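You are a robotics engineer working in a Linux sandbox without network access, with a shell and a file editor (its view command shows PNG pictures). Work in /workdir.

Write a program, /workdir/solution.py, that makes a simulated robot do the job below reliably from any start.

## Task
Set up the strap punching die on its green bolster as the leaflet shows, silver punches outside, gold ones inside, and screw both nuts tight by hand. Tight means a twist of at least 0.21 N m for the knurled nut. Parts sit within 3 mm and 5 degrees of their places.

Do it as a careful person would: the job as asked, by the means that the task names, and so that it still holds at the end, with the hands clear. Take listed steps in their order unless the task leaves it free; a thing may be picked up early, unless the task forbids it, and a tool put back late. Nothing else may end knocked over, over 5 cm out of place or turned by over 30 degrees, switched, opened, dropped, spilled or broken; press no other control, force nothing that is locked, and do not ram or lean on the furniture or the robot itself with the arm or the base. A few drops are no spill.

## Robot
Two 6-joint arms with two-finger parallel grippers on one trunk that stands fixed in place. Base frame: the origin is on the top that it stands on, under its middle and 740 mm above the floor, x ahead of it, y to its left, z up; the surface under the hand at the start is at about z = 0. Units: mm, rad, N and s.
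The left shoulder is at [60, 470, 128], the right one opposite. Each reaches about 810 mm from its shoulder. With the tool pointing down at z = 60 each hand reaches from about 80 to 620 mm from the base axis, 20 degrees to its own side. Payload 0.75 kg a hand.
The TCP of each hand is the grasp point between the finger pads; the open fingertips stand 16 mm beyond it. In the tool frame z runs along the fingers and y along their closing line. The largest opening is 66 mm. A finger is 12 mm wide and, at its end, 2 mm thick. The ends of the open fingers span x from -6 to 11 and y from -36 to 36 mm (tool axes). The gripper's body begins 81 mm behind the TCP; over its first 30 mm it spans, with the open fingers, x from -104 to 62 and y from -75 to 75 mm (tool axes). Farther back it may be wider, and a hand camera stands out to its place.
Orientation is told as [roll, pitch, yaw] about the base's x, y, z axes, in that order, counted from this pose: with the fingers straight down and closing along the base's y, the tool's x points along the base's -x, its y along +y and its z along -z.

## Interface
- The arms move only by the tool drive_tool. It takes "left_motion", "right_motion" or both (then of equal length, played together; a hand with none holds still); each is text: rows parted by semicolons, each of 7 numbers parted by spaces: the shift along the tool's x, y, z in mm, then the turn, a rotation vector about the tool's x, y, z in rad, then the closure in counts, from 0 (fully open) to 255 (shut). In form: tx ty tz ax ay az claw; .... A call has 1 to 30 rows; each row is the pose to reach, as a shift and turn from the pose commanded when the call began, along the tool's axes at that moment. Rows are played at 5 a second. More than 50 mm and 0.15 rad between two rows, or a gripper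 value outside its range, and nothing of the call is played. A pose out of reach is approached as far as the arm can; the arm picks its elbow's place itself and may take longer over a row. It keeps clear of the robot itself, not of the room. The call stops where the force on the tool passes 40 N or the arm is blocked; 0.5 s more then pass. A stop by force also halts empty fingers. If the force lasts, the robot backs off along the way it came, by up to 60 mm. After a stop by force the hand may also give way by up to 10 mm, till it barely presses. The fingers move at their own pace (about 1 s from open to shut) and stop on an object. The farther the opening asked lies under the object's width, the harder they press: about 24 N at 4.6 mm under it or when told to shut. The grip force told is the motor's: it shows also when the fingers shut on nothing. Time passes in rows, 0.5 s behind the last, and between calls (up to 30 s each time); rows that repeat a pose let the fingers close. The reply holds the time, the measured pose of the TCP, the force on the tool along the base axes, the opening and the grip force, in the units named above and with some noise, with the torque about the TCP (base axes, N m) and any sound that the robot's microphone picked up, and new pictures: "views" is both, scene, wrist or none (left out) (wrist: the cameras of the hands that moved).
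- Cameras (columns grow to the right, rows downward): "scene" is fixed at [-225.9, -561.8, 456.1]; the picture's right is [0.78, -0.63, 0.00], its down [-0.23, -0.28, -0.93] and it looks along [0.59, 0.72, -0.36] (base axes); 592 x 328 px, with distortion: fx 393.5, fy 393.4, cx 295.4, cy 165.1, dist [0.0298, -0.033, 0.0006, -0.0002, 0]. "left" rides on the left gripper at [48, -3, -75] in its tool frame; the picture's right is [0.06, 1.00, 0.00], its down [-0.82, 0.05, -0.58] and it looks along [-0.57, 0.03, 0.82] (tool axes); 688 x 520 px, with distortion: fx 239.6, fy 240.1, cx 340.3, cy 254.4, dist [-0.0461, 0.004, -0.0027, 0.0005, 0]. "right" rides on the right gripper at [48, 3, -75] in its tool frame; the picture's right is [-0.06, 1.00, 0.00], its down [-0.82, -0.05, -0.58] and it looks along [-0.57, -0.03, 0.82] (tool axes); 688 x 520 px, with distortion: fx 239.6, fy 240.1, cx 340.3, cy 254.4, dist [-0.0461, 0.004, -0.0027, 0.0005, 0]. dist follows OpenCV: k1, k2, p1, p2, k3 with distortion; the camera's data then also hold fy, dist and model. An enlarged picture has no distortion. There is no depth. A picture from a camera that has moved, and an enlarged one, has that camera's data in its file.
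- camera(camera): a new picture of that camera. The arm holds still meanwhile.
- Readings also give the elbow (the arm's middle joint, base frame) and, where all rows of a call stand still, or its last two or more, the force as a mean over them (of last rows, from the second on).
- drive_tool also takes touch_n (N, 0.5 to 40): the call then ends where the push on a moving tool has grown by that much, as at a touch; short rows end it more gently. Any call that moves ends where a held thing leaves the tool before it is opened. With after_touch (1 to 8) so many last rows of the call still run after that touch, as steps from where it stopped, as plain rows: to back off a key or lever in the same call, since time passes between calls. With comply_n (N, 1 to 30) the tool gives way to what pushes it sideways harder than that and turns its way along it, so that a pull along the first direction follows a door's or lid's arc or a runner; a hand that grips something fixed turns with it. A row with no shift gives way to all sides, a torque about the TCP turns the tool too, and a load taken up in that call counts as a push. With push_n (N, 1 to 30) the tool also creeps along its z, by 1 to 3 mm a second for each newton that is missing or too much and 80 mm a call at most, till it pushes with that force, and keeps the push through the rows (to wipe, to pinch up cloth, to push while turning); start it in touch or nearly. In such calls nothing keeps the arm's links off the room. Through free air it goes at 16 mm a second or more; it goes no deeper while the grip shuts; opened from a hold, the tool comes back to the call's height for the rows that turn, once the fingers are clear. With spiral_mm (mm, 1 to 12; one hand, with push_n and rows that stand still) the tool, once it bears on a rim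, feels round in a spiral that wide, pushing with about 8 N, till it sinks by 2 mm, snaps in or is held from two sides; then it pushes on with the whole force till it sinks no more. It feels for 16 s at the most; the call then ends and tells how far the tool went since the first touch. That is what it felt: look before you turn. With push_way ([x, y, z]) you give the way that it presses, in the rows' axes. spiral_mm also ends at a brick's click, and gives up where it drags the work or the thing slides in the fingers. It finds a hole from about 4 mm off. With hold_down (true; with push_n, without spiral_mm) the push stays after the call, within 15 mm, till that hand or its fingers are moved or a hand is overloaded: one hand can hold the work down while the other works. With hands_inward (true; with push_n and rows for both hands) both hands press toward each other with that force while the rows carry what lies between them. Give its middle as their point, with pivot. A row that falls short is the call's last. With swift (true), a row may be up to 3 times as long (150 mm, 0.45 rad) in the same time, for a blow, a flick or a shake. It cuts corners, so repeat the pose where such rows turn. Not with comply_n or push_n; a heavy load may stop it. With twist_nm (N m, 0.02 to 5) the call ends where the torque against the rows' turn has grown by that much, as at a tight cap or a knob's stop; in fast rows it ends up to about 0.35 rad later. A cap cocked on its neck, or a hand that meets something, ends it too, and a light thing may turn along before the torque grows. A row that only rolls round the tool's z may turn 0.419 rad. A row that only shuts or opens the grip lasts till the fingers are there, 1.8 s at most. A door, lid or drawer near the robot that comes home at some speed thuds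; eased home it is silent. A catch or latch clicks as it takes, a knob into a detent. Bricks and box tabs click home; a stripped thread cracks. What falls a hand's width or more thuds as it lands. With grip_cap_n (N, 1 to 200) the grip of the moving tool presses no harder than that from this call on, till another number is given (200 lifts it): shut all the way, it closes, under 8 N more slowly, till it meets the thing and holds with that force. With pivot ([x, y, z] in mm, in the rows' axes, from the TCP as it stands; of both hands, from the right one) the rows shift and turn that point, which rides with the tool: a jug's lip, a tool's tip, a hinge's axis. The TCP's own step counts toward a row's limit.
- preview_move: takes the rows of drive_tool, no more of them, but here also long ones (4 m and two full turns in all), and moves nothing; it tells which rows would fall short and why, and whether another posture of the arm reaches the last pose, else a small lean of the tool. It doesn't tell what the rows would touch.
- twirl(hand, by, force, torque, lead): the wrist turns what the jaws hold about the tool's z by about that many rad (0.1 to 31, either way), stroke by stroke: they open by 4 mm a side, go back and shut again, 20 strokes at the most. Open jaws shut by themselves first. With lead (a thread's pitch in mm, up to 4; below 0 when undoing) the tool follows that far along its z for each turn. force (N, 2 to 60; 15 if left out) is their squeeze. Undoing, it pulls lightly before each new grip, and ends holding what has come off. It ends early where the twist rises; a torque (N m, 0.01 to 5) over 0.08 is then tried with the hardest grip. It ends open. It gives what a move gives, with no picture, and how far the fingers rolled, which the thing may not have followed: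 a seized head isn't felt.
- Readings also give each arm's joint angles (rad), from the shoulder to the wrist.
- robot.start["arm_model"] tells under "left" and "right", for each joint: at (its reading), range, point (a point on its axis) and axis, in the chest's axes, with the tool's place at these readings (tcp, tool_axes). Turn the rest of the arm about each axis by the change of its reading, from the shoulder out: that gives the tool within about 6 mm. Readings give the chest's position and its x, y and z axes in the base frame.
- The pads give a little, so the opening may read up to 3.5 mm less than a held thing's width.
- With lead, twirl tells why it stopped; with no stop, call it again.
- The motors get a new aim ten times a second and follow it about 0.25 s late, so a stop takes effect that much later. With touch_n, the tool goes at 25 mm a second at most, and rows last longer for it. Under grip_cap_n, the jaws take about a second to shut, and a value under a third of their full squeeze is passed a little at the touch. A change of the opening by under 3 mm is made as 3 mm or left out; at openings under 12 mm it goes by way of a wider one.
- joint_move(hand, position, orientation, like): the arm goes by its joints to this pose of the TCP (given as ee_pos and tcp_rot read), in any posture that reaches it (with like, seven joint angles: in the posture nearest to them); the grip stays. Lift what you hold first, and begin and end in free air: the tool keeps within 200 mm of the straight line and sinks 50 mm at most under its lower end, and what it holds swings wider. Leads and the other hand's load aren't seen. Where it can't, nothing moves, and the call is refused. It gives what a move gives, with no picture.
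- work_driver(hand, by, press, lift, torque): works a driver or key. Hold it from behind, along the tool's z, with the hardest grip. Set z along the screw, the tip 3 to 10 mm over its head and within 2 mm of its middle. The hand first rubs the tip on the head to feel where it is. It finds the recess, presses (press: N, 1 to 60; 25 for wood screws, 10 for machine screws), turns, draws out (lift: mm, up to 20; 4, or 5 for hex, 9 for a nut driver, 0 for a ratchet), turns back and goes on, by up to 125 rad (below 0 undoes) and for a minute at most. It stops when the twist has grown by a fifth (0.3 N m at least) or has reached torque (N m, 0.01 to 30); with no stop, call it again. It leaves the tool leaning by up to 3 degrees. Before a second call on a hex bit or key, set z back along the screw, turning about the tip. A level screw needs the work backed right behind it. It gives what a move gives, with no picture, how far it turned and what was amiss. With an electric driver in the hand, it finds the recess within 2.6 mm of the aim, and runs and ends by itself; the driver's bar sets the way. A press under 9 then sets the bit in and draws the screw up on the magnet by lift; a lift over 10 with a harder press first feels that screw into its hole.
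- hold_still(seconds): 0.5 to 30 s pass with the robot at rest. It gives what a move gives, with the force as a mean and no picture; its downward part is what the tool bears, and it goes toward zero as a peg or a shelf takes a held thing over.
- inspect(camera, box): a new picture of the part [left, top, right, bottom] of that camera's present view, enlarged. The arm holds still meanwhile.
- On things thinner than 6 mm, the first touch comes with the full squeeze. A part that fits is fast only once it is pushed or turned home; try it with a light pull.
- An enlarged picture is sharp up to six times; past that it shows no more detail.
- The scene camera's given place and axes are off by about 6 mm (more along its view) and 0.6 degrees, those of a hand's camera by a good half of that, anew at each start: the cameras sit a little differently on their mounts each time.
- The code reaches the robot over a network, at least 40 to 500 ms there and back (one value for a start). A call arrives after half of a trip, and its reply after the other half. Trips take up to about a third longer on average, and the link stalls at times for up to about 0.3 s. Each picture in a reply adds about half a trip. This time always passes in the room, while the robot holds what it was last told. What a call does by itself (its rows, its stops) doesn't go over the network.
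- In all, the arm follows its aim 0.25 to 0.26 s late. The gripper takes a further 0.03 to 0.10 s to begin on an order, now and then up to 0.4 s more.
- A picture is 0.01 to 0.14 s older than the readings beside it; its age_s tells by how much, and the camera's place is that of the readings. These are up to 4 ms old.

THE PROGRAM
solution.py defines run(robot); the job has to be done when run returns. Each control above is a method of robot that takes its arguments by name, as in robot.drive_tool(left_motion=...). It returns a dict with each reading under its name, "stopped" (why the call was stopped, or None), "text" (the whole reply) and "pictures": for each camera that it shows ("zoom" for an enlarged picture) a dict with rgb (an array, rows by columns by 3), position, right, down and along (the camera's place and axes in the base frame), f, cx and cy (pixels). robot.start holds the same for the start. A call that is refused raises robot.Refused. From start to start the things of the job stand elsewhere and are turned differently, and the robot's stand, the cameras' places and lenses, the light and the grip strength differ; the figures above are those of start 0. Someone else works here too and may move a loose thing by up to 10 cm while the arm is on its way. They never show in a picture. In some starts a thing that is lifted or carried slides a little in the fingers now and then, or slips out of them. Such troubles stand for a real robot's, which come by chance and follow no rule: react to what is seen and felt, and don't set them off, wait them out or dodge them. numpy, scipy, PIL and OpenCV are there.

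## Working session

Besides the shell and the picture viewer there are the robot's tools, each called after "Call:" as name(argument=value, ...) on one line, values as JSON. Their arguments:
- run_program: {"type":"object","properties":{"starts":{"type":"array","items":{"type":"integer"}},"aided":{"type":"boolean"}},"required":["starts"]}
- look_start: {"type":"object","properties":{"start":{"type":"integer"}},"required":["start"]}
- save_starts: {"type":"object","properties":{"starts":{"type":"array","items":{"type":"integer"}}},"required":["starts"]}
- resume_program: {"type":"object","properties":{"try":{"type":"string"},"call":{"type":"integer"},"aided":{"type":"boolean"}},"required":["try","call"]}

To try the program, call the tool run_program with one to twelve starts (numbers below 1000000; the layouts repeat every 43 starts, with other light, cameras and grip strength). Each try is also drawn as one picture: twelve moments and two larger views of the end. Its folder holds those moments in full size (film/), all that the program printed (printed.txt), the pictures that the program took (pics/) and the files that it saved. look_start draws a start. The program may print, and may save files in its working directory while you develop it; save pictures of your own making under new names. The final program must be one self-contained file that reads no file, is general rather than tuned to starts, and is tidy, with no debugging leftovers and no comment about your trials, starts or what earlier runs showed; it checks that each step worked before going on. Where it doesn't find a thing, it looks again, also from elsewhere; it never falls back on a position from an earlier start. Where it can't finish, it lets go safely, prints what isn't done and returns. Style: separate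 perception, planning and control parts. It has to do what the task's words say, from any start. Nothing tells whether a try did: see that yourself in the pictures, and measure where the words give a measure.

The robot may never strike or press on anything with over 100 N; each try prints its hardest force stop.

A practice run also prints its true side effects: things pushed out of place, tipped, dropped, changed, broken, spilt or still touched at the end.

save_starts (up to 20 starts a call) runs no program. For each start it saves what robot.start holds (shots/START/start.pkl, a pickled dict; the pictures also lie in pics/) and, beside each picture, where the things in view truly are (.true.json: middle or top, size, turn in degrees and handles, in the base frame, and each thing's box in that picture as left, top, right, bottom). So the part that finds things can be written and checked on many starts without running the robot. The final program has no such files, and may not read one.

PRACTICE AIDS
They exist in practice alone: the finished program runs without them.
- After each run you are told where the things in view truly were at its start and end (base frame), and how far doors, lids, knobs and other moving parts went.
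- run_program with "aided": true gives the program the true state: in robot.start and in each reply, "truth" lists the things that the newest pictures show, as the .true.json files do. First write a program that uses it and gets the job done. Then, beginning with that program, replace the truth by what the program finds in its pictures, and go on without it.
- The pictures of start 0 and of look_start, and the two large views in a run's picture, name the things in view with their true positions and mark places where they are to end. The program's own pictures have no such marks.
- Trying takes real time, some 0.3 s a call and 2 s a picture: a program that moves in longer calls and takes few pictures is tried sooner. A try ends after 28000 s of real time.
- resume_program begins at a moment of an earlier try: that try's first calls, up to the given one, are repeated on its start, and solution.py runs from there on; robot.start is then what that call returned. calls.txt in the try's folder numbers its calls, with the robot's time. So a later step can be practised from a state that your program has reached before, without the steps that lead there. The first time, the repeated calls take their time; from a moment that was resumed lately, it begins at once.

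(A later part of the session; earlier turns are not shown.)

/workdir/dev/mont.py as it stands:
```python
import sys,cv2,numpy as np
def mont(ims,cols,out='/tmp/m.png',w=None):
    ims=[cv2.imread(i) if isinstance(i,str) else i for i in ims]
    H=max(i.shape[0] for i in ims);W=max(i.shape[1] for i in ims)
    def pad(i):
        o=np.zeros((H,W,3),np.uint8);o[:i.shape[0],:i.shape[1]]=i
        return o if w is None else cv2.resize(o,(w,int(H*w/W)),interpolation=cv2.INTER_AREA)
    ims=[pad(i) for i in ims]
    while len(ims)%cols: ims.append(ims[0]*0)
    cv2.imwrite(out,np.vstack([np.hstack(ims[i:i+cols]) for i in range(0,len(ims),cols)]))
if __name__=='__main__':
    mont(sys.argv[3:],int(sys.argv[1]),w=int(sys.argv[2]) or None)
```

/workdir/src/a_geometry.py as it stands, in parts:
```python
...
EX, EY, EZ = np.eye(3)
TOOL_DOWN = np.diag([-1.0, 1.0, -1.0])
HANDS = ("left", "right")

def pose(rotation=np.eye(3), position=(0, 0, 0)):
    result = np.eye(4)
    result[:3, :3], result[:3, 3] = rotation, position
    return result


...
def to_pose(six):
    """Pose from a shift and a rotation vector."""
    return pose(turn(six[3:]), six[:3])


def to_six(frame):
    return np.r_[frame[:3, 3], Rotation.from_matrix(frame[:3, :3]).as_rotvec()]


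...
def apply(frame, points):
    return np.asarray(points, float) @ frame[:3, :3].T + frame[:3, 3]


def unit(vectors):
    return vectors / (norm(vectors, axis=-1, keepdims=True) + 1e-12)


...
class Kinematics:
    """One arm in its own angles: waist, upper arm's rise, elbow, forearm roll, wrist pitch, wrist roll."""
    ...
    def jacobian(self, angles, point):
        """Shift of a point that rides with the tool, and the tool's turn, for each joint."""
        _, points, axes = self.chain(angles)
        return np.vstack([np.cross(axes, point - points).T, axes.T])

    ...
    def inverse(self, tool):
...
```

```bash
cd /workdir; cat > dev/st1.py <<'E'
import pickle,numpy as np,cv2
exec(open('src/a_geometry.py').read())
im=np.full((900,1500,3),255,np.uint8);cols=[(0,0,255),(0,160,0),(255,0,0),(0,140,255),(200,0,200),(0,0,0)]
for c,st in zip(cols,(2,7,8,14,15,37)):
    D=pickle.load(open(f'runs/007_start{st}/steps.pkl','rb'))
    for j in range(6):
        d=[x for x in D if x[0]==j];qc=np.array([x[1][j] for x in d]);qm=np.array([x[2]['left_joint angles'] for x in d])[:,[0,1,3,4,5,6]]*[-1,-1,1,-1,1,-1]
        if j==3: qm[:,3]*=np.sign(np.corrcoef(qc,qm[:,3])[0,1])
        ox,oy=(j%3)*500+30,(j//3)*450+330
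        P=lambda y:np.c_[ox+np.arange(len(y))*10,oy-y*6000].astype(np.int32)
        cv2.polylines(im,[P(qc-qc[-1])],False,(180,180,180),1);cv2.polylines(im,[P(qm[:,j]-qm[0,j])],False,c,1,cv2.LINE_AA)
        if st==2: print(j,np.round((qm[:,j]-qm[0,j])*1000).astype(int).tolist(),'others range',np.round(np.ptp(qm,axis=0)*1000))
cv2.imwrite('/tmp/m.png',im)
E
python3 dev/st1.py
```

```text
0 [0, 0, 2, 2, 5, 5, 5, 5, 7, 9, 9, 11, 12, 14, 14, 14, 14, 14, 14, 14, 11, 11, 11, 9, 9, 9, 7, 7, 7, 4, 4, 4, 4, 0, 0, -2, -3, -3, -3, -3, -3, -3, -3, -2] others range [17.  7. 11.  3.  4.  7.]
1 [0, 0, 0, 0, 0, 0, 0, 0, 0, 2, 2, 3, 7, 7, 7, 9, 9, 9, 9, 10, 10, 10, 10, 10, 10, 10, 10, 10, 9, 7, 7, 7, 3, 0, -2, -2, -5, -5, -5, -7, -7, -7, -7, -7] others range [ 2. 17.  9.  2. 16.  0.]
2 [0, 0, 0, 2, 4, 5, 14, 14, 14, 14, 14, 16, 23, 23, 26, 26, 28, 28, 28, 26, 25, 19, 19, 18, 16, 12, 12, 11, 7, 7, -2, -2, -7, -7, -7, -10, -12, -14, -14, -14, -10, -5, -5, -5] others range [ 2.  2. 42.  2.  9.  0.]
3 [0, 3, 3, 3, 3, 3, 9, 10, 10, 16, 16, 16, 23, 23, 26, 26, 26, 26, 26, 26, 26, 21, 17, 17, 17, 17, 17, 9, 9, 9, 9, 0, 0, 0, 0, 0, -9, -9, -9, -9, -9, -3, -3, -3] others range [ 0.  0.  3. 35. 11.  0.]
4 [0, 0, 4, 4, 4, 4, 6, 14, 16, 16, 16, 20, 20, 20, 25, 25, 27, 27, 27, 27, 27, 27, 25, 25, 13, 13, 13, 13, 13, 13, 13, 13, 0, 0, -3, -3, -3, -5, -7, -7, -7, -7, -7, -7] others range [ 0.  1.  7.  5. 34.  1.]
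5 [0, 7, 7, 7, 15, 15, 22, 22, 27, 29, 29, 36, 38, 38, 45, 45, 45, 45, 45, 41, 40, 40, 34, 31, 31, 31, 26, 19, 19, 14, 14, 7, 7, 3, 3, -2, -7, -9, -9, -9, -9, -2, -2, 3] others range [ 2.  1.  5.  2.  9. 54.]
```

View /tmp/m.png

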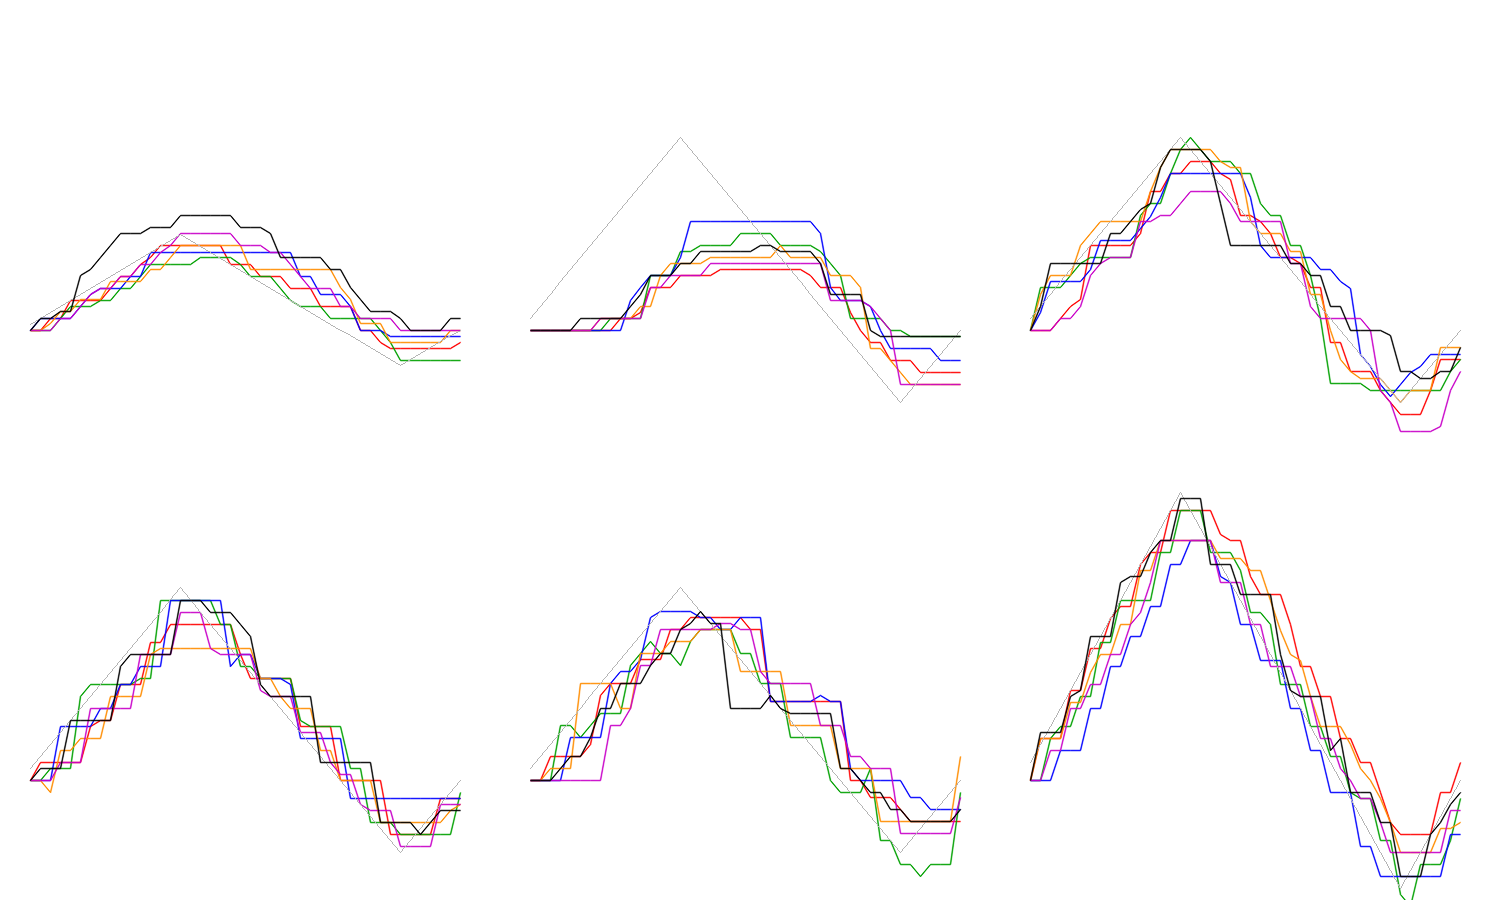

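```bash
cd /workdir; cat > src/b_models.py <<'E'
# ======================================================================================
# Models of the things
# ======================================================================================


@dataclass(frozen=True)
class Prism:
    """An upright solid with a rounded rectangle for its plan: a box, a cylinder or between."""
    half_x: float
    half_y: float
    radius: float
    bottom: float
    top: float
    x: float = 0.0
    y: float = 0.0

    def plan_distance(self, points):
        dx = np.abs(points[..., 0] - self.x) - (self.half_x - self.radius)
        dy = np.abs(points[..., 1] - self.y) - (self.half_y - self.radius)
        return np.hypot(np.maximum(dx, 0), np.maximum(dy, 0)) + np.minimum(np.maximum(dx, dy), 0) - self.radius

    def contains(self, points, margin=0.0):
        return ((self.plan_distance(points) < margin) & (points[..., 2] > self.bottom - margin)
                & (points[..., 2] < self.top + margin))

    def outline(self, z):
        """Points round the plan at height z, with their outward normals; corners are left out."""
        if self.radius == self.half_x == self.half_y:
            count = int(np.clip(3 * self.radius, 16, 36))
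            angles = (np.arange(count) + 0.5) * 2 * np.pi / count
            normals = np.c_[np.cos(angles), np.sin(angles), 0 * angles]
            return normals * self.radius + (self.x, self.y, z), normals
        points, normals = [], []
        for normal, along, depth, length in ((EX, EY, self.half_x, self.half_y), (EY, EX, self.half_y, self.half_x)):
            span = length - self.radius - 2
            steps = np.linspace(-span, span, int(np.clip(span / 1.8, 5, 36)))
            for side in (1, -1):
                points.append(side * depth * normal + steps[:, None] * along)
                normals.append(np.tile(side * normal, (len(steps), 1)))
        return np.vstack(points) + (self.x, self.y, z), np.vstack(normals)


def box(width, length, bottom, top, x=0.0, y=0.0, corner=0.0):
    return Prism(width / 2, length / 2, corner, bottom, top, x, y)


def rod(diameter, bottom, top, x=0.0, y=0.0):
    return Prism(diameter / 2, diameter / 2, diameter / 2, bottom, top, x, y)


@dataclass(frozen=True)
class Kind:
    """What a thing looks like. Its frame lies in the middle of its underside, y along its length."""
    name: str
    colour: str
    solids: tuple
    holes: tuple = ()
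    labels: tuple = ()

    @property
    def body(self):
        return self.solids[0]

    @property
    def is_round(self):
        return self.body.half_x == self.body.half_y

    @property
    def has_shank(self):
        return self.body.bottom > 0


BOLSTER_TOP, POCKET_FLOOR, PILLAR_Y, PILLAR_TOP, STUD_TOP = 22.0, 18.0, 88.0, 98.0, 114.5
PEG_HOLES = ((42.0, 40.0), (42.0, -40.0))
INNER_Y, OUTER_Y = 16.0, 48.0
STAND_HOLES = tuple(itertools.product((-25.0, 25.0), (-44.0, 0.0, 44.0)))
SIDES = (1, -1)

BOLSTER = Kind(
    "bolster", "green",
    (box(110, 250, 0, BOLSTER_TOP, x=5, corner=8),
     *(rod(12, BOLSTER_TOP, PILLAR_TOP, y=side * PILLAR_Y) for side in SIDES),
     *(rod(8, PILLAR_TOP, STUD_TOP, y=side * PILLAR_Y) for side in SIDES)),
    (box(41.2, 131.2, POCKET_FLOOR, BOLSTER_TOP), *(rod(7.6, 8, BOLSTER_TOP, x, y) for x, y in PEG_HOLES)),
    (box(16.3, 110.3, BOLSTER_TOP, BOLSTER_TOP, x=-37),))
STAND = Kind("punch stand", "wood", (box(84, 132, 0, 44),))
PAD = Kind("cutting pad", "white", (box(40, 130, 0, 12),))
PLATE = Kind(
    "guide plate", "blue", (box(40, 208, 0, 12),),
    (*(rod(7.8, 0, 12, y=side * y) for side in SIDES for y in (INNER_Y, OUTER_Y)),
     *(rod(13.2, 0, 12, y=side * PILLAR_Y) for side in SIDES)))
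BAR = Kind("striker bar", "black", (box(30, 208, 0, 10),),
           tuple(rod(13.2, 0, 10, y=side * PILLAR_Y) for side in SIDES))
BUSH = Kind("spacer bush", "gold", (rod(24, 0, 16),), (rod(13.2, 0, 16),))
SPRING = Kind("die spring", "red", (rod(25, 0, 40),), (rod(13.6, 0, 40),))
NUT = Kind("knurled nut", "silver", (rod(30, 0, 15),), (rod(8.8, 0, 15),))
PEG = Kind("gauge peg", "gold", (rod(16, 14, 30), rod(7, 0, 14)))
GOLD_PUNCH = Kind("gold punch", "gold", (rod(14, 39, 57), rod(7, 0, 39)))
SILVER_PUNCH = Kind("silver punch", "silver", (rod(14, 39, 57), rod(7, 0, 39)))


@dataclass(eq=False)
class Thing:
    kind: Kind
    pose: np.ndarray

    @property
    def position(self):
        return self.pose[:3, 3]
E
cat > src/c_vision.py <<'E'
# ======================================================================================
# Perception: pictures, and fitting a model's edges to them
# ======================================================================================


class View:
    """A picture of a hand's camera with the readings that go with it."""

    def __init__(self, picture, hand, angles, read_tool, opening):
        self.hand, self.angles, self.opening = hand, angles, opening
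        self.rgb = picture["rgb"]
        self.focal = np.array([picture["f"], picture.get("fy", picture["f"])])
        self.centre = np.array([picture["cx"], picture["cy"]])
        self.distortion = np.array(picture.get("dist", np.zeros(5)), float)
        u, _, vt = np.linalg.svd(np.c_[picture["right"], picture["down"], picture["along"]])
        self.told_mount = inv(read_tool) @ pose(u @ vt, picture["position"])
        self.tool, self.mount = read_tool, self.told_mount

    @property
    def camera(self):
        return self.tool @ self.mount

    def pixels(self, points):
        """Where points given in the camera's frame show."""
        x, y = (points[..., i] / np.maximum(points[..., 2], 1e-3) for i in (0, 1))
        k1, k2, p1, p2, _ = self.distortion
        r2 = np.minimum(x * x + y * y, 5)
        radial = 1 + k1 * r2 + k2 * r2 * r2
        return np.stack([x * radial + 2 * p1 * x * y + p2 * (r2 + 2 * x * x),
                         y * radial + p1 * (r2 + 2 * y * y) + 2 * p2 * x * y], -1) * self.focal + self.centre

    def project(self, points):
        return self.pixels(apply(inv(self.camera), points))

    def covers(self, pixels, margin=3):
        return np.all((pixels >= margin) & (pixels < np.array(self.rgb.shape[1::-1]) - 1 - margin), -1)

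    def shows(self, points):
        """Which points of the room are in the picture and not behind a finger."""
        local = apply(inv(self.camera), points)
        return (local[..., 2] > 10) & self.covers(self.pixels(local)) & ~self.behind_fingers(local)

    def behind_fingers(self, local, margin=1.2):
        """Sight lines are cut with the plane of the fingertips and held against the fingers' outline there."""
        eye = self.mount[:3, 3]
        points = apply(self.mount, local)

        def on_plane(p):
            return eye + (p - eye) * (FINGER_NEAR[2] - eye[2]) / np.maximum(p[..., 2:] - eye[2], 1e-3)

        hits, hidden = on_plane(points), np.zeros(local.shape[:-1], bool)
        for side in SIDES:
            corners = on_plane(finger_outline(side, self.opening))
            inside = np.ones_like(hidden)
            for start, end in zip(corners, corners[1:]):
                inside &= (hits - start) @ np.cross(EZ, unit(end - start)) * side > -margin
            hidden |= inside & (side * points[..., 1] < self.opening / 2 + 1e6)
        return hidden


def sample(image, pixels, smooth=cv2.INTER_LINEAR):
    grid = np.clip(pixels, -9, 9999).reshape(-1, pixels.shape[-2], 2).astype(np.float32)
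    values = cv2.remap(image, grid[..., 0], grid[..., 1], smooth, borderMode=cv2.BORDER_REPLICATE)
    return values.reshape(pixels.shape[:-1] + image.shape[2:])


FINGER_NEAR, FINGER_FAR = np.array([8.98, 0, 16.08]), np.array([-1.45, 0, 16.4])


def finger_outline(side, opening):
    """A finger's outline as its camera sees it: up its back, across its end, down its far edge."""
    near, far = FINGER_NEAR + EY * side * opening / 2, FINGER_FAR + EY * side * opening / 2
    return np.array([near + 40 * np.array([0.18, side * 0.494, -1]), near,
                     far, far + 50 * np.array([-0.367, side * 0.102, -1])])


@dataclass
class Edges:
    """Points on a model's edges. Polarity is 1 where it gets lighter along the normal, -1 darker, 0 unknown."""
    points: np.ndarray
    tangents: np.ndarray
    normals: np.ndarray
    polarity: np.ndarray

    @staticmethod
    def join(pieces):
        return Edges(*(np.concatenate([np.broadcast_to(piece[i], (len(piece[0]),) + shape) for piece in pieces])
                       for i, shape in enumerate(((3,), (3,), (3,), ()))))

    def only(self, keep):
        return Edges(self.points[keep], self.tangents[keep], self.normals[keep], self.polarity[keep])


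def finger_edges(opening):
    pieces = []
    for side in SIDES:
        corners = finger_outline(side, opening)
        for start, end, count, normal in zip(corners, corners[1:], (22, 12, 26), (EX, -side * EY, -side * EY)):
            pieces.append((np.linspace(start, end, count + 4)[2:-2], unit(end - start), normal, 1))
    return Edges.join(pieces)


def kind_edges(kind, eye):
    """The rims, holes and flanks of a thing that face an eye given in the thing's frame."""
    pieces = []

    def rim(prism, z, polarity, facing_only=False):
        points, normals = prism.outline(z)
        keep = np.sum(unit(eye - points) * normals, 1) > 0.12 if facing_only else slice(None)
        pieces.append((points[keep], np.cross(EZ, normals[keep]), normals[keep], polarity))

    for solid in kind.solids:
        others = [other for other in kind.solids if other is not solid]
        if not any(other.contains(np.array([solid.x, solid.y, solid.top + 1])) for other in others):
            rim(solid, solid.top, 0, eye[2] < solid.top)
        if kind not in (BOLSTER, STAND):
            if not any(other.contains(np.array([solid.x, solid.y, solid.bottom - 1])) and other.radius > solid.radius
                       for other in others):
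                rim(solid, solid.bottom, 0, eye[2] > solid.bottom)
        toward = eye[:2] - (solid.x, solid.y)
        if solid.radius == solid.half_x and norm(toward) > 2.5 * solid.radius:
            heights = np.linspace(solid.bottom + 2, solid.top - 2, int(np.clip((solid.top - solid.bottom) / 2, 6, 16)))
            for side in SIDES:
                angle = np.arctan2(toward[1], toward[0]) + side * np.arccos(solid.radius / norm(toward))
                normal = np.array([np.cos(angle), np.sin(angle), 0])
                pieces.append((normal * solid.radius + (solid.x, solid.y, 0) + heights[:, None] * EZ, EZ, normal, 0))
    for hole in kind.holes:
        rim(hole, hole.top, 1)
    for label in kind.labels:
        rim(label, label.top, -1)
    return Edges.join(pieces)


def in_sight(points, eye, things):
    """Which points no solid of the things hides from the eye."""
    steps = np.r_[1.0, np.arange(2.5, 135, 2.0)]
    rays = points[:, None] + unit(eye - points)[:, None] * steps[:, None]
    clear = np.ones(len(points), bool)
    for thing in things:
        local = apply(inv(thing.pose), rays)
        for solid in thing.kind.solids:
            clear &= ~solid.contains(local, -0.15).any(1)
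    return clear


@dataclass
class Fit:
    """A fitted pose, what the picture tells of its six numbers, and how many of its edge points it shows."""
    pose: np.ndarray
    information: np.ndarray
    found: int
    sought: int

    @property
    def support(self):
        return self.found / max(self.sought, 12)


class EdgeScan:
    """The picture's contrast along the normals of a model's edges."""

    STEP = 0.5

    def __init__(self, view, in_camera, edges, reach):
        self.pixels = view.pixels(apply(in_camera, edges.points))

        def moved(change):
            return (view.pixels(apply(in_camera, edges.points + 0.01 * change)) - self.pixels) / 0.01

        along = unit(moved(edges.tangents))
        self.across = np.c_[along[:, 1], -along[:, 0]]
        self.across *= np.where(np.sum(moved(edges.normals) * self.across, 1) < 0, -1, 1)[:, None]
        by_shift = np.stack([np.sum(moved(axis) * self.across, 1) for axis in np.eye(3)], 1)
        self.jacobian = np.c_[by_shift, np.cross(edges.points, by_shift)]
        offsets = np.arange(-np.ceil(reach) - 1.5, np.ceil(reach) + 1.51, self.STEP)
        line = self.pixels[:, None] + self.across[:, None] * offsets[:, None]
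        image = view.rgb.astype(np.float32)
        profile = sum(sample(image, line + along[:, None] * k, cv2.INTER_CUBIC) for k in (-1, 0, 1)) / 3
        slope = (profile[:, 4:] - profile[:, :-4] + profile[:, 3:-1] - profile[:, 1:-3]) / 3
        grey = slope.mean(-1)
        self.offsets = offsets[2:-2]
        self.contrast = np.sqrt(grey ** 2 + 3 * np.sum((slope - grey[..., None]) ** 2, -1))
        self.contrast[grey * edges.polarity[:, None] < 0] = 0

    def peaks(self, reach):
        """For each point the offset of the likeliest edge, and whether there is one."""
        left, middle, right = self.contrast[:, :-2], self.contrast[:, 1:-1], self.contrast[:, 2:]
        is_peak = (middle >= left) & (middle >= right) & (middle > 2.5)
        best = np.argmax(np.sqrt(middle) * is_peak * np.exp(-0.5 * (self.offsets[1:-1] / reach) ** 2), 1)
        a, b, c, found = (values[np.arange(len(best)), best] for values in (left, middle, right, is_peak))
        return self.offsets[best + 1] + self.STEP / 2 * (a - c) / np.minimum(a - 2 * b + c, -1e-6), found

    def likeliest(self, spread):
        """The mix of the spread's columns that puts most edge points on contrast, by narrowing random draws."""
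        gains = self.jacobian @ spread
        ridge = self.contrast / (self.contrast + 8)
        ridge = (ridge - 0.7 * cv2.blur(ridge, (13, 1))).astype(np.float32)
        draws = np.random.default_rng(0)
        pool = draws.normal(size=(3000, spread.shape[1])) * 1.3
        width = np.percentile(norm(gains, axis=1), 80)
        for share in (0.3, 0.2, 0.12, 0.07, 0.04):
            evidence = cv2.GaussianBlur(ridge, (0, 1), max(0.6 * share * width / self.STEP, 0.8))
            columns = np.clip(np.rint((pool @ gains.T - self.offsets[0]) / self.STEP), 0, len(self.offsets) - 1)
            score = evidence[np.arange(len(gains)), columns.astype(int)].mean(1) - 0.002 * np.sum(pool ** 2, 1)
            best = pool[np.argsort(-score)[:30]]
            pool = np.vstack([best, np.repeat(best, 40, 0) + draws.normal(size=(1200, best.shape[1])) * share])
        return best[0]


def fit_edges(view, edges_at, guess, spread):
    """Moves a model from a guessed pose in the room, within a spread (6 x n, its own frame), onto the picture.

    edges_at(pose) gives the edges that show at a pose.
    """
    to_camera, mix, current = inv(view.camera), np.zeros(spread.shape[1]), guess
    fit = Fit(guess, np.zeros((6, 6)), 0, 0)
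    edges = edges_at(current)
    if len(edges.points) < 8:
        return fit
    gains = norm(EdgeScan(view, to_camera @ current, edges, 1).jacobian @ spread, axis=1)
    if np.percentile(gains, 80) > 0.7:
        mix = EdgeScan(view, to_camera @ current, edges, min(3 * gains.max(), 70) + 3).likeliest(spread)
    for step, reach in enumerate((3.0, 2.5, 2.0, 1.5, 1.5)):
        current = guess @ to_pose(spread @ mix)
        edges = edges_at(current) if step in (0, 2) else edges
        if len(edges.points) < 8:
            return fit
        scan = EdgeScan(view, to_camera @ current, edges, reach)
        offsets, found = scan.peaks(reach)
        weights = found / (1 + (offsets / (0.3 * reach)) ** 2) / 0.6 ** 2
        gains = scan.jacobian @ spread
        mix = mix + np.linalg.solve(gains.T * weights @ gains + np.eye(len(mix)), gains.T @ (weights * offsets) - mix)
    hits = found & (np.abs(offsets) < 0.8)
    return Fit(guess @ to_pose(spread @ mix), scan.jacobian.T * weights @ scan.jacobian, hits.sum(), len(hits))


def fit_thing(view, thing, spread, others=()):
    """Fits a thing to a picture; the other things only hide parts of it."""
    eye = view.camera[:3, 3]
    near = [other for other in others if other is not thing and norm(other.position - thing.position) < 260]

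    def edges_at(frame):
        edges = kind_edges(thing.kind, apply(inv(frame), eye))
        edges = edges.only(view.shows(apply(frame, edges.points)))
        return edges.only(in_sight(apply(frame, edges.points), eye, [Thing(thing.kind, frame), *near]))

    return fit_edges(view, edges_at, thing.pose, spread)


def spread_of(x=0.0, y=0.0, z=0.0, roll=0.0, pitch=0.0, yaw=0.0):
    sizes = np.array([x, y, z, roll, pitch, yaw])
    return np.diag(sizes)[:, sizes > 0]
E
cat > dev/dv.py <<'E'
import sys,glob,pickle,time
sys.path.insert(0,'/workdir/dev')
for _f in sorted(glob.glob('/workdir/src/*.py')): exec(compile(open(_f).read(),_f,'exec'))
from mont import mont
np.set_printoptions(precision=2,suppress=True,linewidth=190)
def rtool(r,h): return pose(Rotation.from_euler('xyz',r[h+'_tcp_rot']).as_matrix()@TOOL_DOWN,r[h+'_ee_pos'])
def kins(s): return {h:Kinematics(s['arm_model'][h],s['chest position']) for h in HANDS}
def mkview(r,h,K,pic=None): T=rtool(r,h);return View(pic or r['pictures'][h],h,K[h].inverse(T),T,r[h+'_grip_width'])
def logviews(path):
    log=pickle.load(open(path,'rb'));K=kins(log[0][2]);last=dict(log[0][2]);vs=[];tr={}
    for n,k,r in log:
        last.update(r)
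        for t in r.get('truth',[]):
            if not any(norm(np.array(t['centre'])-o['centre'])<5 for o in tr.setdefault(t['name'],[])): tr[t['name']].append(t)
        for c,p in r.get('pictures',{}).items():
            h=k.get('camera') if c=='zoom' else c
            if h in HANDS: vs.append(mkview(last,h,K,p))
    return vs,K,tr
def dots(v,P,im=None,k=2,col=(0,0,255),r=1.0):
    if im is None: im=cv2.resize(v.rgb[...,::-1],None,fx=k,fy=k,interpolation=cv2.INTER_CUBIC)
    for u in v.project(P):
        if abs(u).max()<3000: cv2.circle(im,tuple(int(a) for a in ((u+.5)*k-.5)*16),int(r*14),col,-1,cv2.LINE_AA,4)
    return im
def show(v,things,im=None,k=2,col=(0,0,255),others=()):
    eye=v.camera[:3,3]
    for t in things:
        P=apply(t.pose,kind_edges(t.kind,apply(inv(t.pose),eye)).points);P=P[v.shows(P)];P=P[in_sight(P,eye,list(things)+list(others))];im=dots(v,P,im,k,col)
    return im
E
cat > dev/t1.py <<'E'
from dv import *
E=[];ims=[]
for i in range(40):
    s=pickle.load(open(f'shots/{i}/start.pkl','rb'));K=kins(s)
    for h in HANDS:
        v=mkview(s,h,K);e=finger_edges(66)
        f=fit_edges(v,lambda p:e,v.tool,spread_of(4,4,6,.003,.003,.003))
        f=fit_edges(v,lambda p:e,f.pose,spread_of(1,1,2,.01,.01,.01))
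        E.append(np.r_[to_six(inv(v.tool)@f.pose)*[1,1,1,57,57,57],f.support])
        if i in(7,14,17,5):
            ims.append(dots(v,apply(f.pose,e.points),k=1))
            v.mount=inv(f.pose)@v.camera;g=np.stack(np.meshgrid(np.arange(-2,2,.04),np.arange(-1.2,1.2,.04)),-1).reshape(-1,2);L=np.c_[g,np.ones(len(g))]*200
            dots(v,apply(v.camera,L[v.behind_fingers(L)]),ims[-1],k=1,col=(0,255,0),r=.6)
E=np.array(E);print(E.mean(0),E.std(0),E.min(0),E.max(0),sep='\n');print(np.sort(E[:,6])[:20]);print(E[[14,15,28,29,34,35]])
mont(ims,4,w=500)
E
cd /workdir; PYTHONPATH=dev python3 dev/t1.py
```

```text
Traceback (most recent call last):
  File "/workdir/dev/t1.py", line 1, in <module>
    from dv import *
  File "/workdir/dev/dv.py", line 3, in <module>
    for _f in sorted(glob.glob('/workdir/src/*.py')): exec(compile(open(_f).read(),_f,'exec'))
                                                      ~~~~^^^^^^^^^^^^^^^^^^^^^^^^^^^^^^^^^^^^
  File "/workdir/src/a_geometry.py", line 9, in <module>
    import cv2
ModuleNotFoundError: No module named 'cv2'
```

View /tmp/m.png

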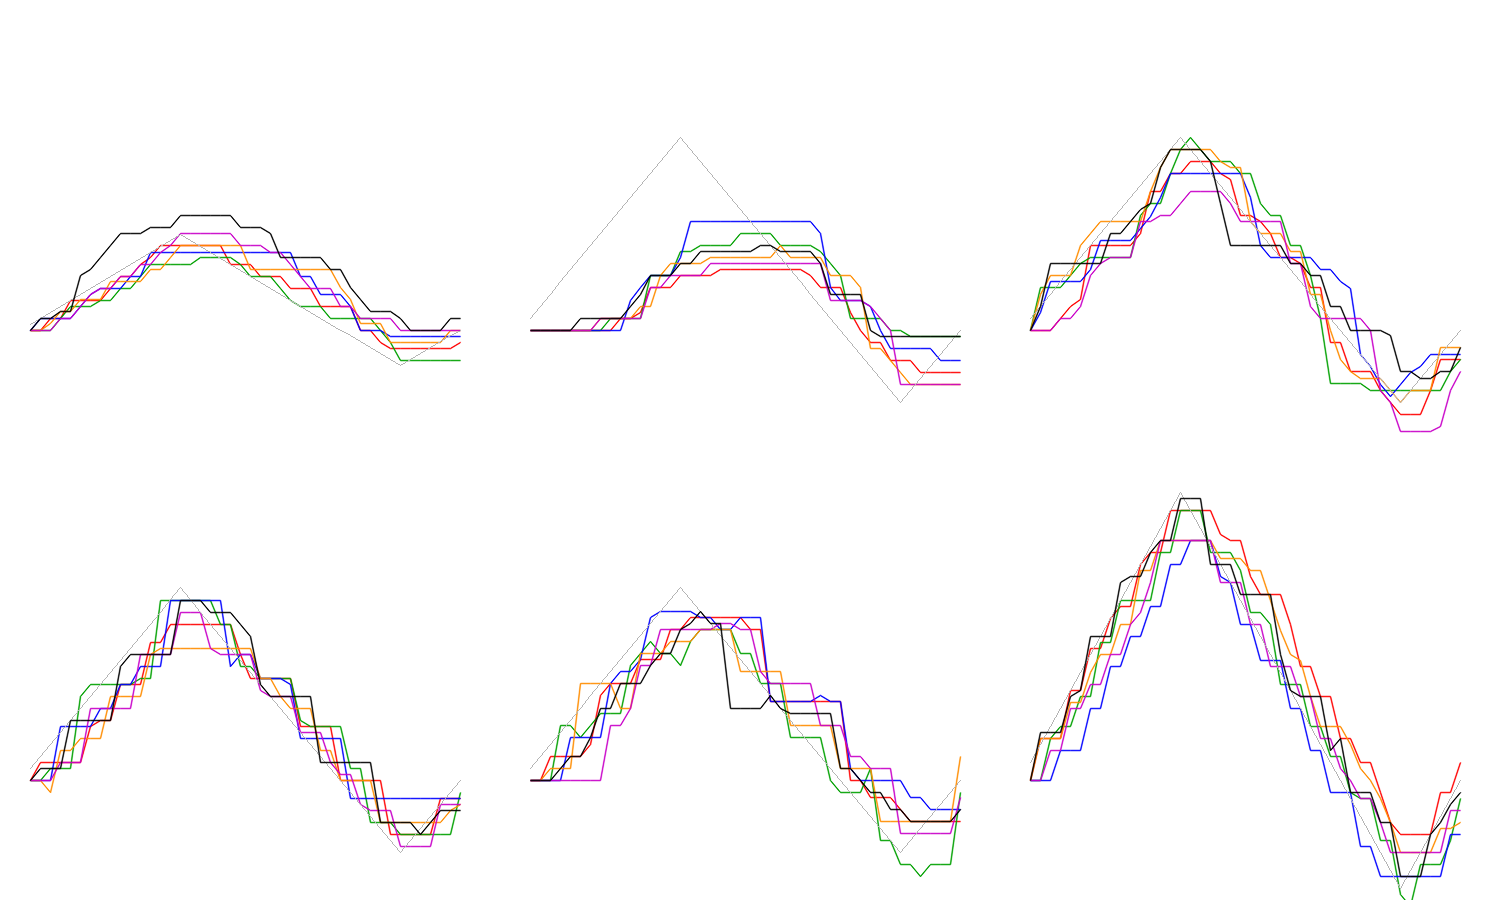

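```bash
cd /workdir; time python3 dev/t1.py
```

```text
[ 0.76  0.   -0.    0.07 -0.14 -0.01  0.97]
[3.59 2.   3.73 0.27 0.23 0.3  0.04]
[-6.25 -6.05 -8.73 -0.49 -0.58 -0.66  0.82]
[9.28 3.79 9.95 0.62 0.55 0.61 1.  ]
[0.82 0.82 0.85 0.86 0.88 0.89 0.9  0.9  0.91 0.91 0.93 0.93 0.93 0.94 0.94 0.95 0.95 0.96 0.96 0.96]
[[ 5.85 -0.39  0.16  0.44 -0.45 -0.29  0.96]
 [ 8.57  3.01 -8.34  0.08  0.03 -0.5   0.98]
 [ 8.48  1.   -4.74  0.39  0.08  0.12  1.  ]
 [ 6.31 -0.03 -6.13 -0.04  0.08 -0.38  0.99]
 [ 1.41 -1.74  2.1   0.36 -0.22  0.21  0.97]
 [ 5.4  -0.83 -6.87 -0.11 -0.51 -0.23  0.88]]
real	0m3.870s
user	0m5.756s
sys	0m0.225s
```

View /tmp/m.png

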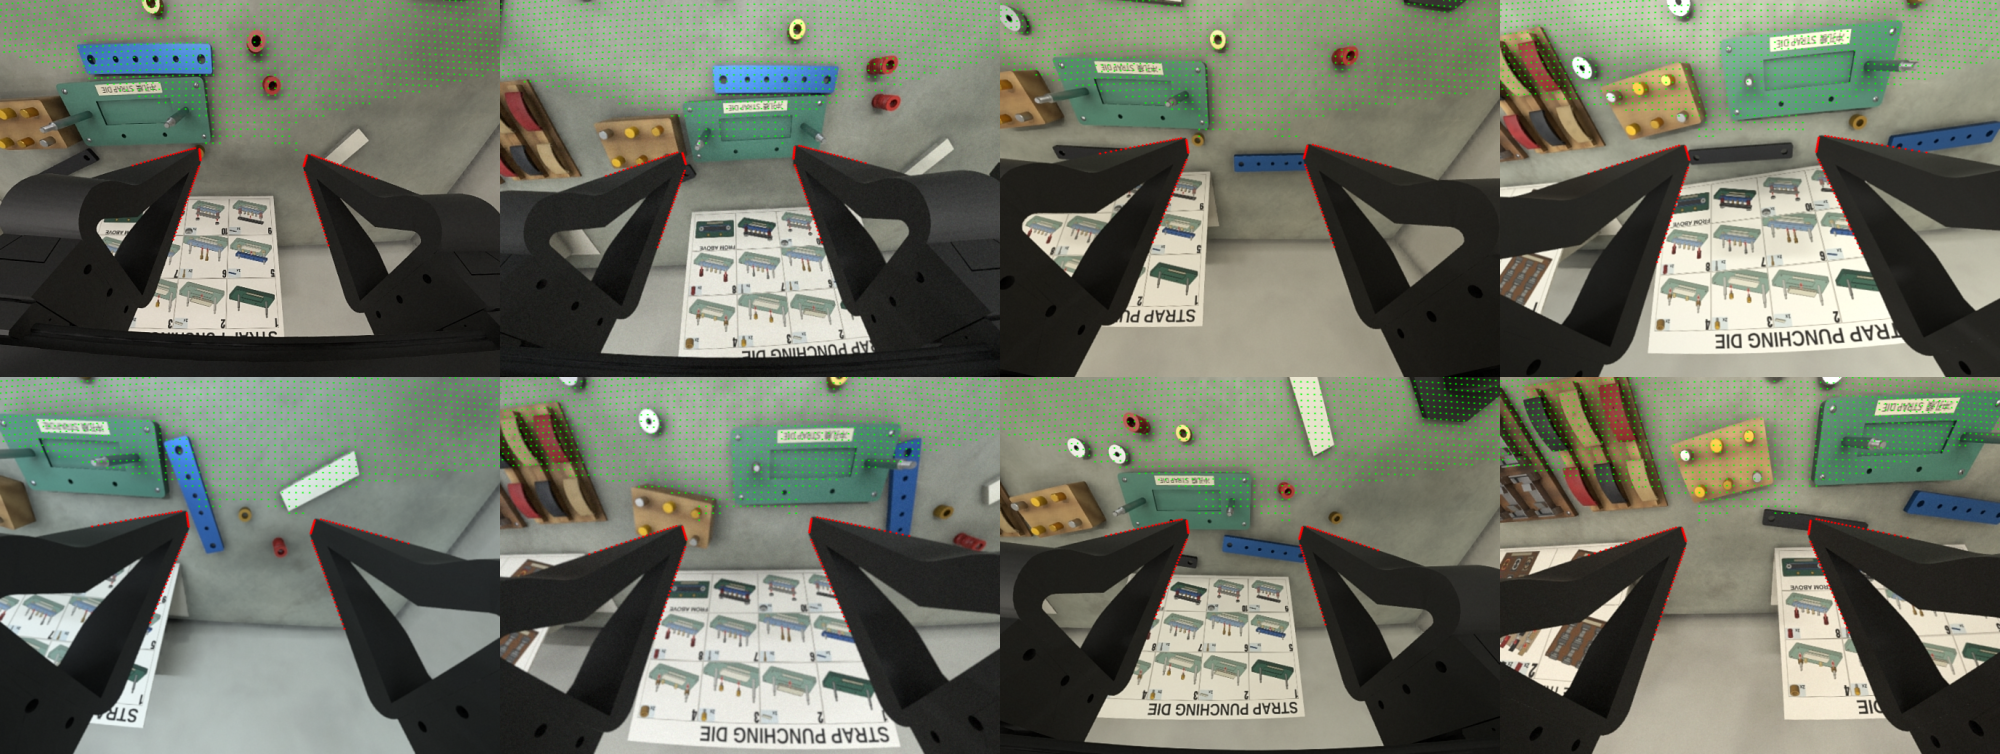

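```bash
cd /workdir; python3 - <<'E'
import pickle
for i in (0,5,7,14,17,9):
    s=pickle.load(open(f'shots/{i}/start.pkl','rb'));print(i,[(s['pictures'][h]['f'],s['pictures'][h]['cx'],s['pictures'][h]['rgb'].shape,s[h+'_ee_pos']) for h in('left','right')])
E
```

```text
0 [(239.6, 340.3, (520, 688, 3), [322.3, 143.9, 260.7]), (239.6, 340.3, (520, 688, 3), [330.8, -120.7, 260.8])]
5 [(239.6, 340.3, (520, 688, 3), [302.5, 182.5, 261.8]), (239.6, 340.3, (520, 688, 3), [286.1, -37.4, 259.8])]
7 [(239.6, 340.3, (520, 688, 3), [307.2, 174.6, 289.0]), (239.6, 340.3, (520, 688, 3), [339.4, -96.7, 260.2])]
14 [(239.6, 340.3, (520, 688, 3), [328.7, 258.7, 261.8]), (239.6, 340.3, (520, 688, 3), [339.8, -94.9, 260.4])]
17 [(239.6, 340.3, (520, 688, 3), [276.1, 85.5, 298.3]), (239.6, 340.3, (520, 688, 3), [342.7, -238.6, 261.8])]
9 [(239.6, 340.3, (520, 688, 3), [300.4, 470.6, 306.4]), (239.6, 340.3, (520, 688, 3), [295.4, -296.3, 311.5])]
```

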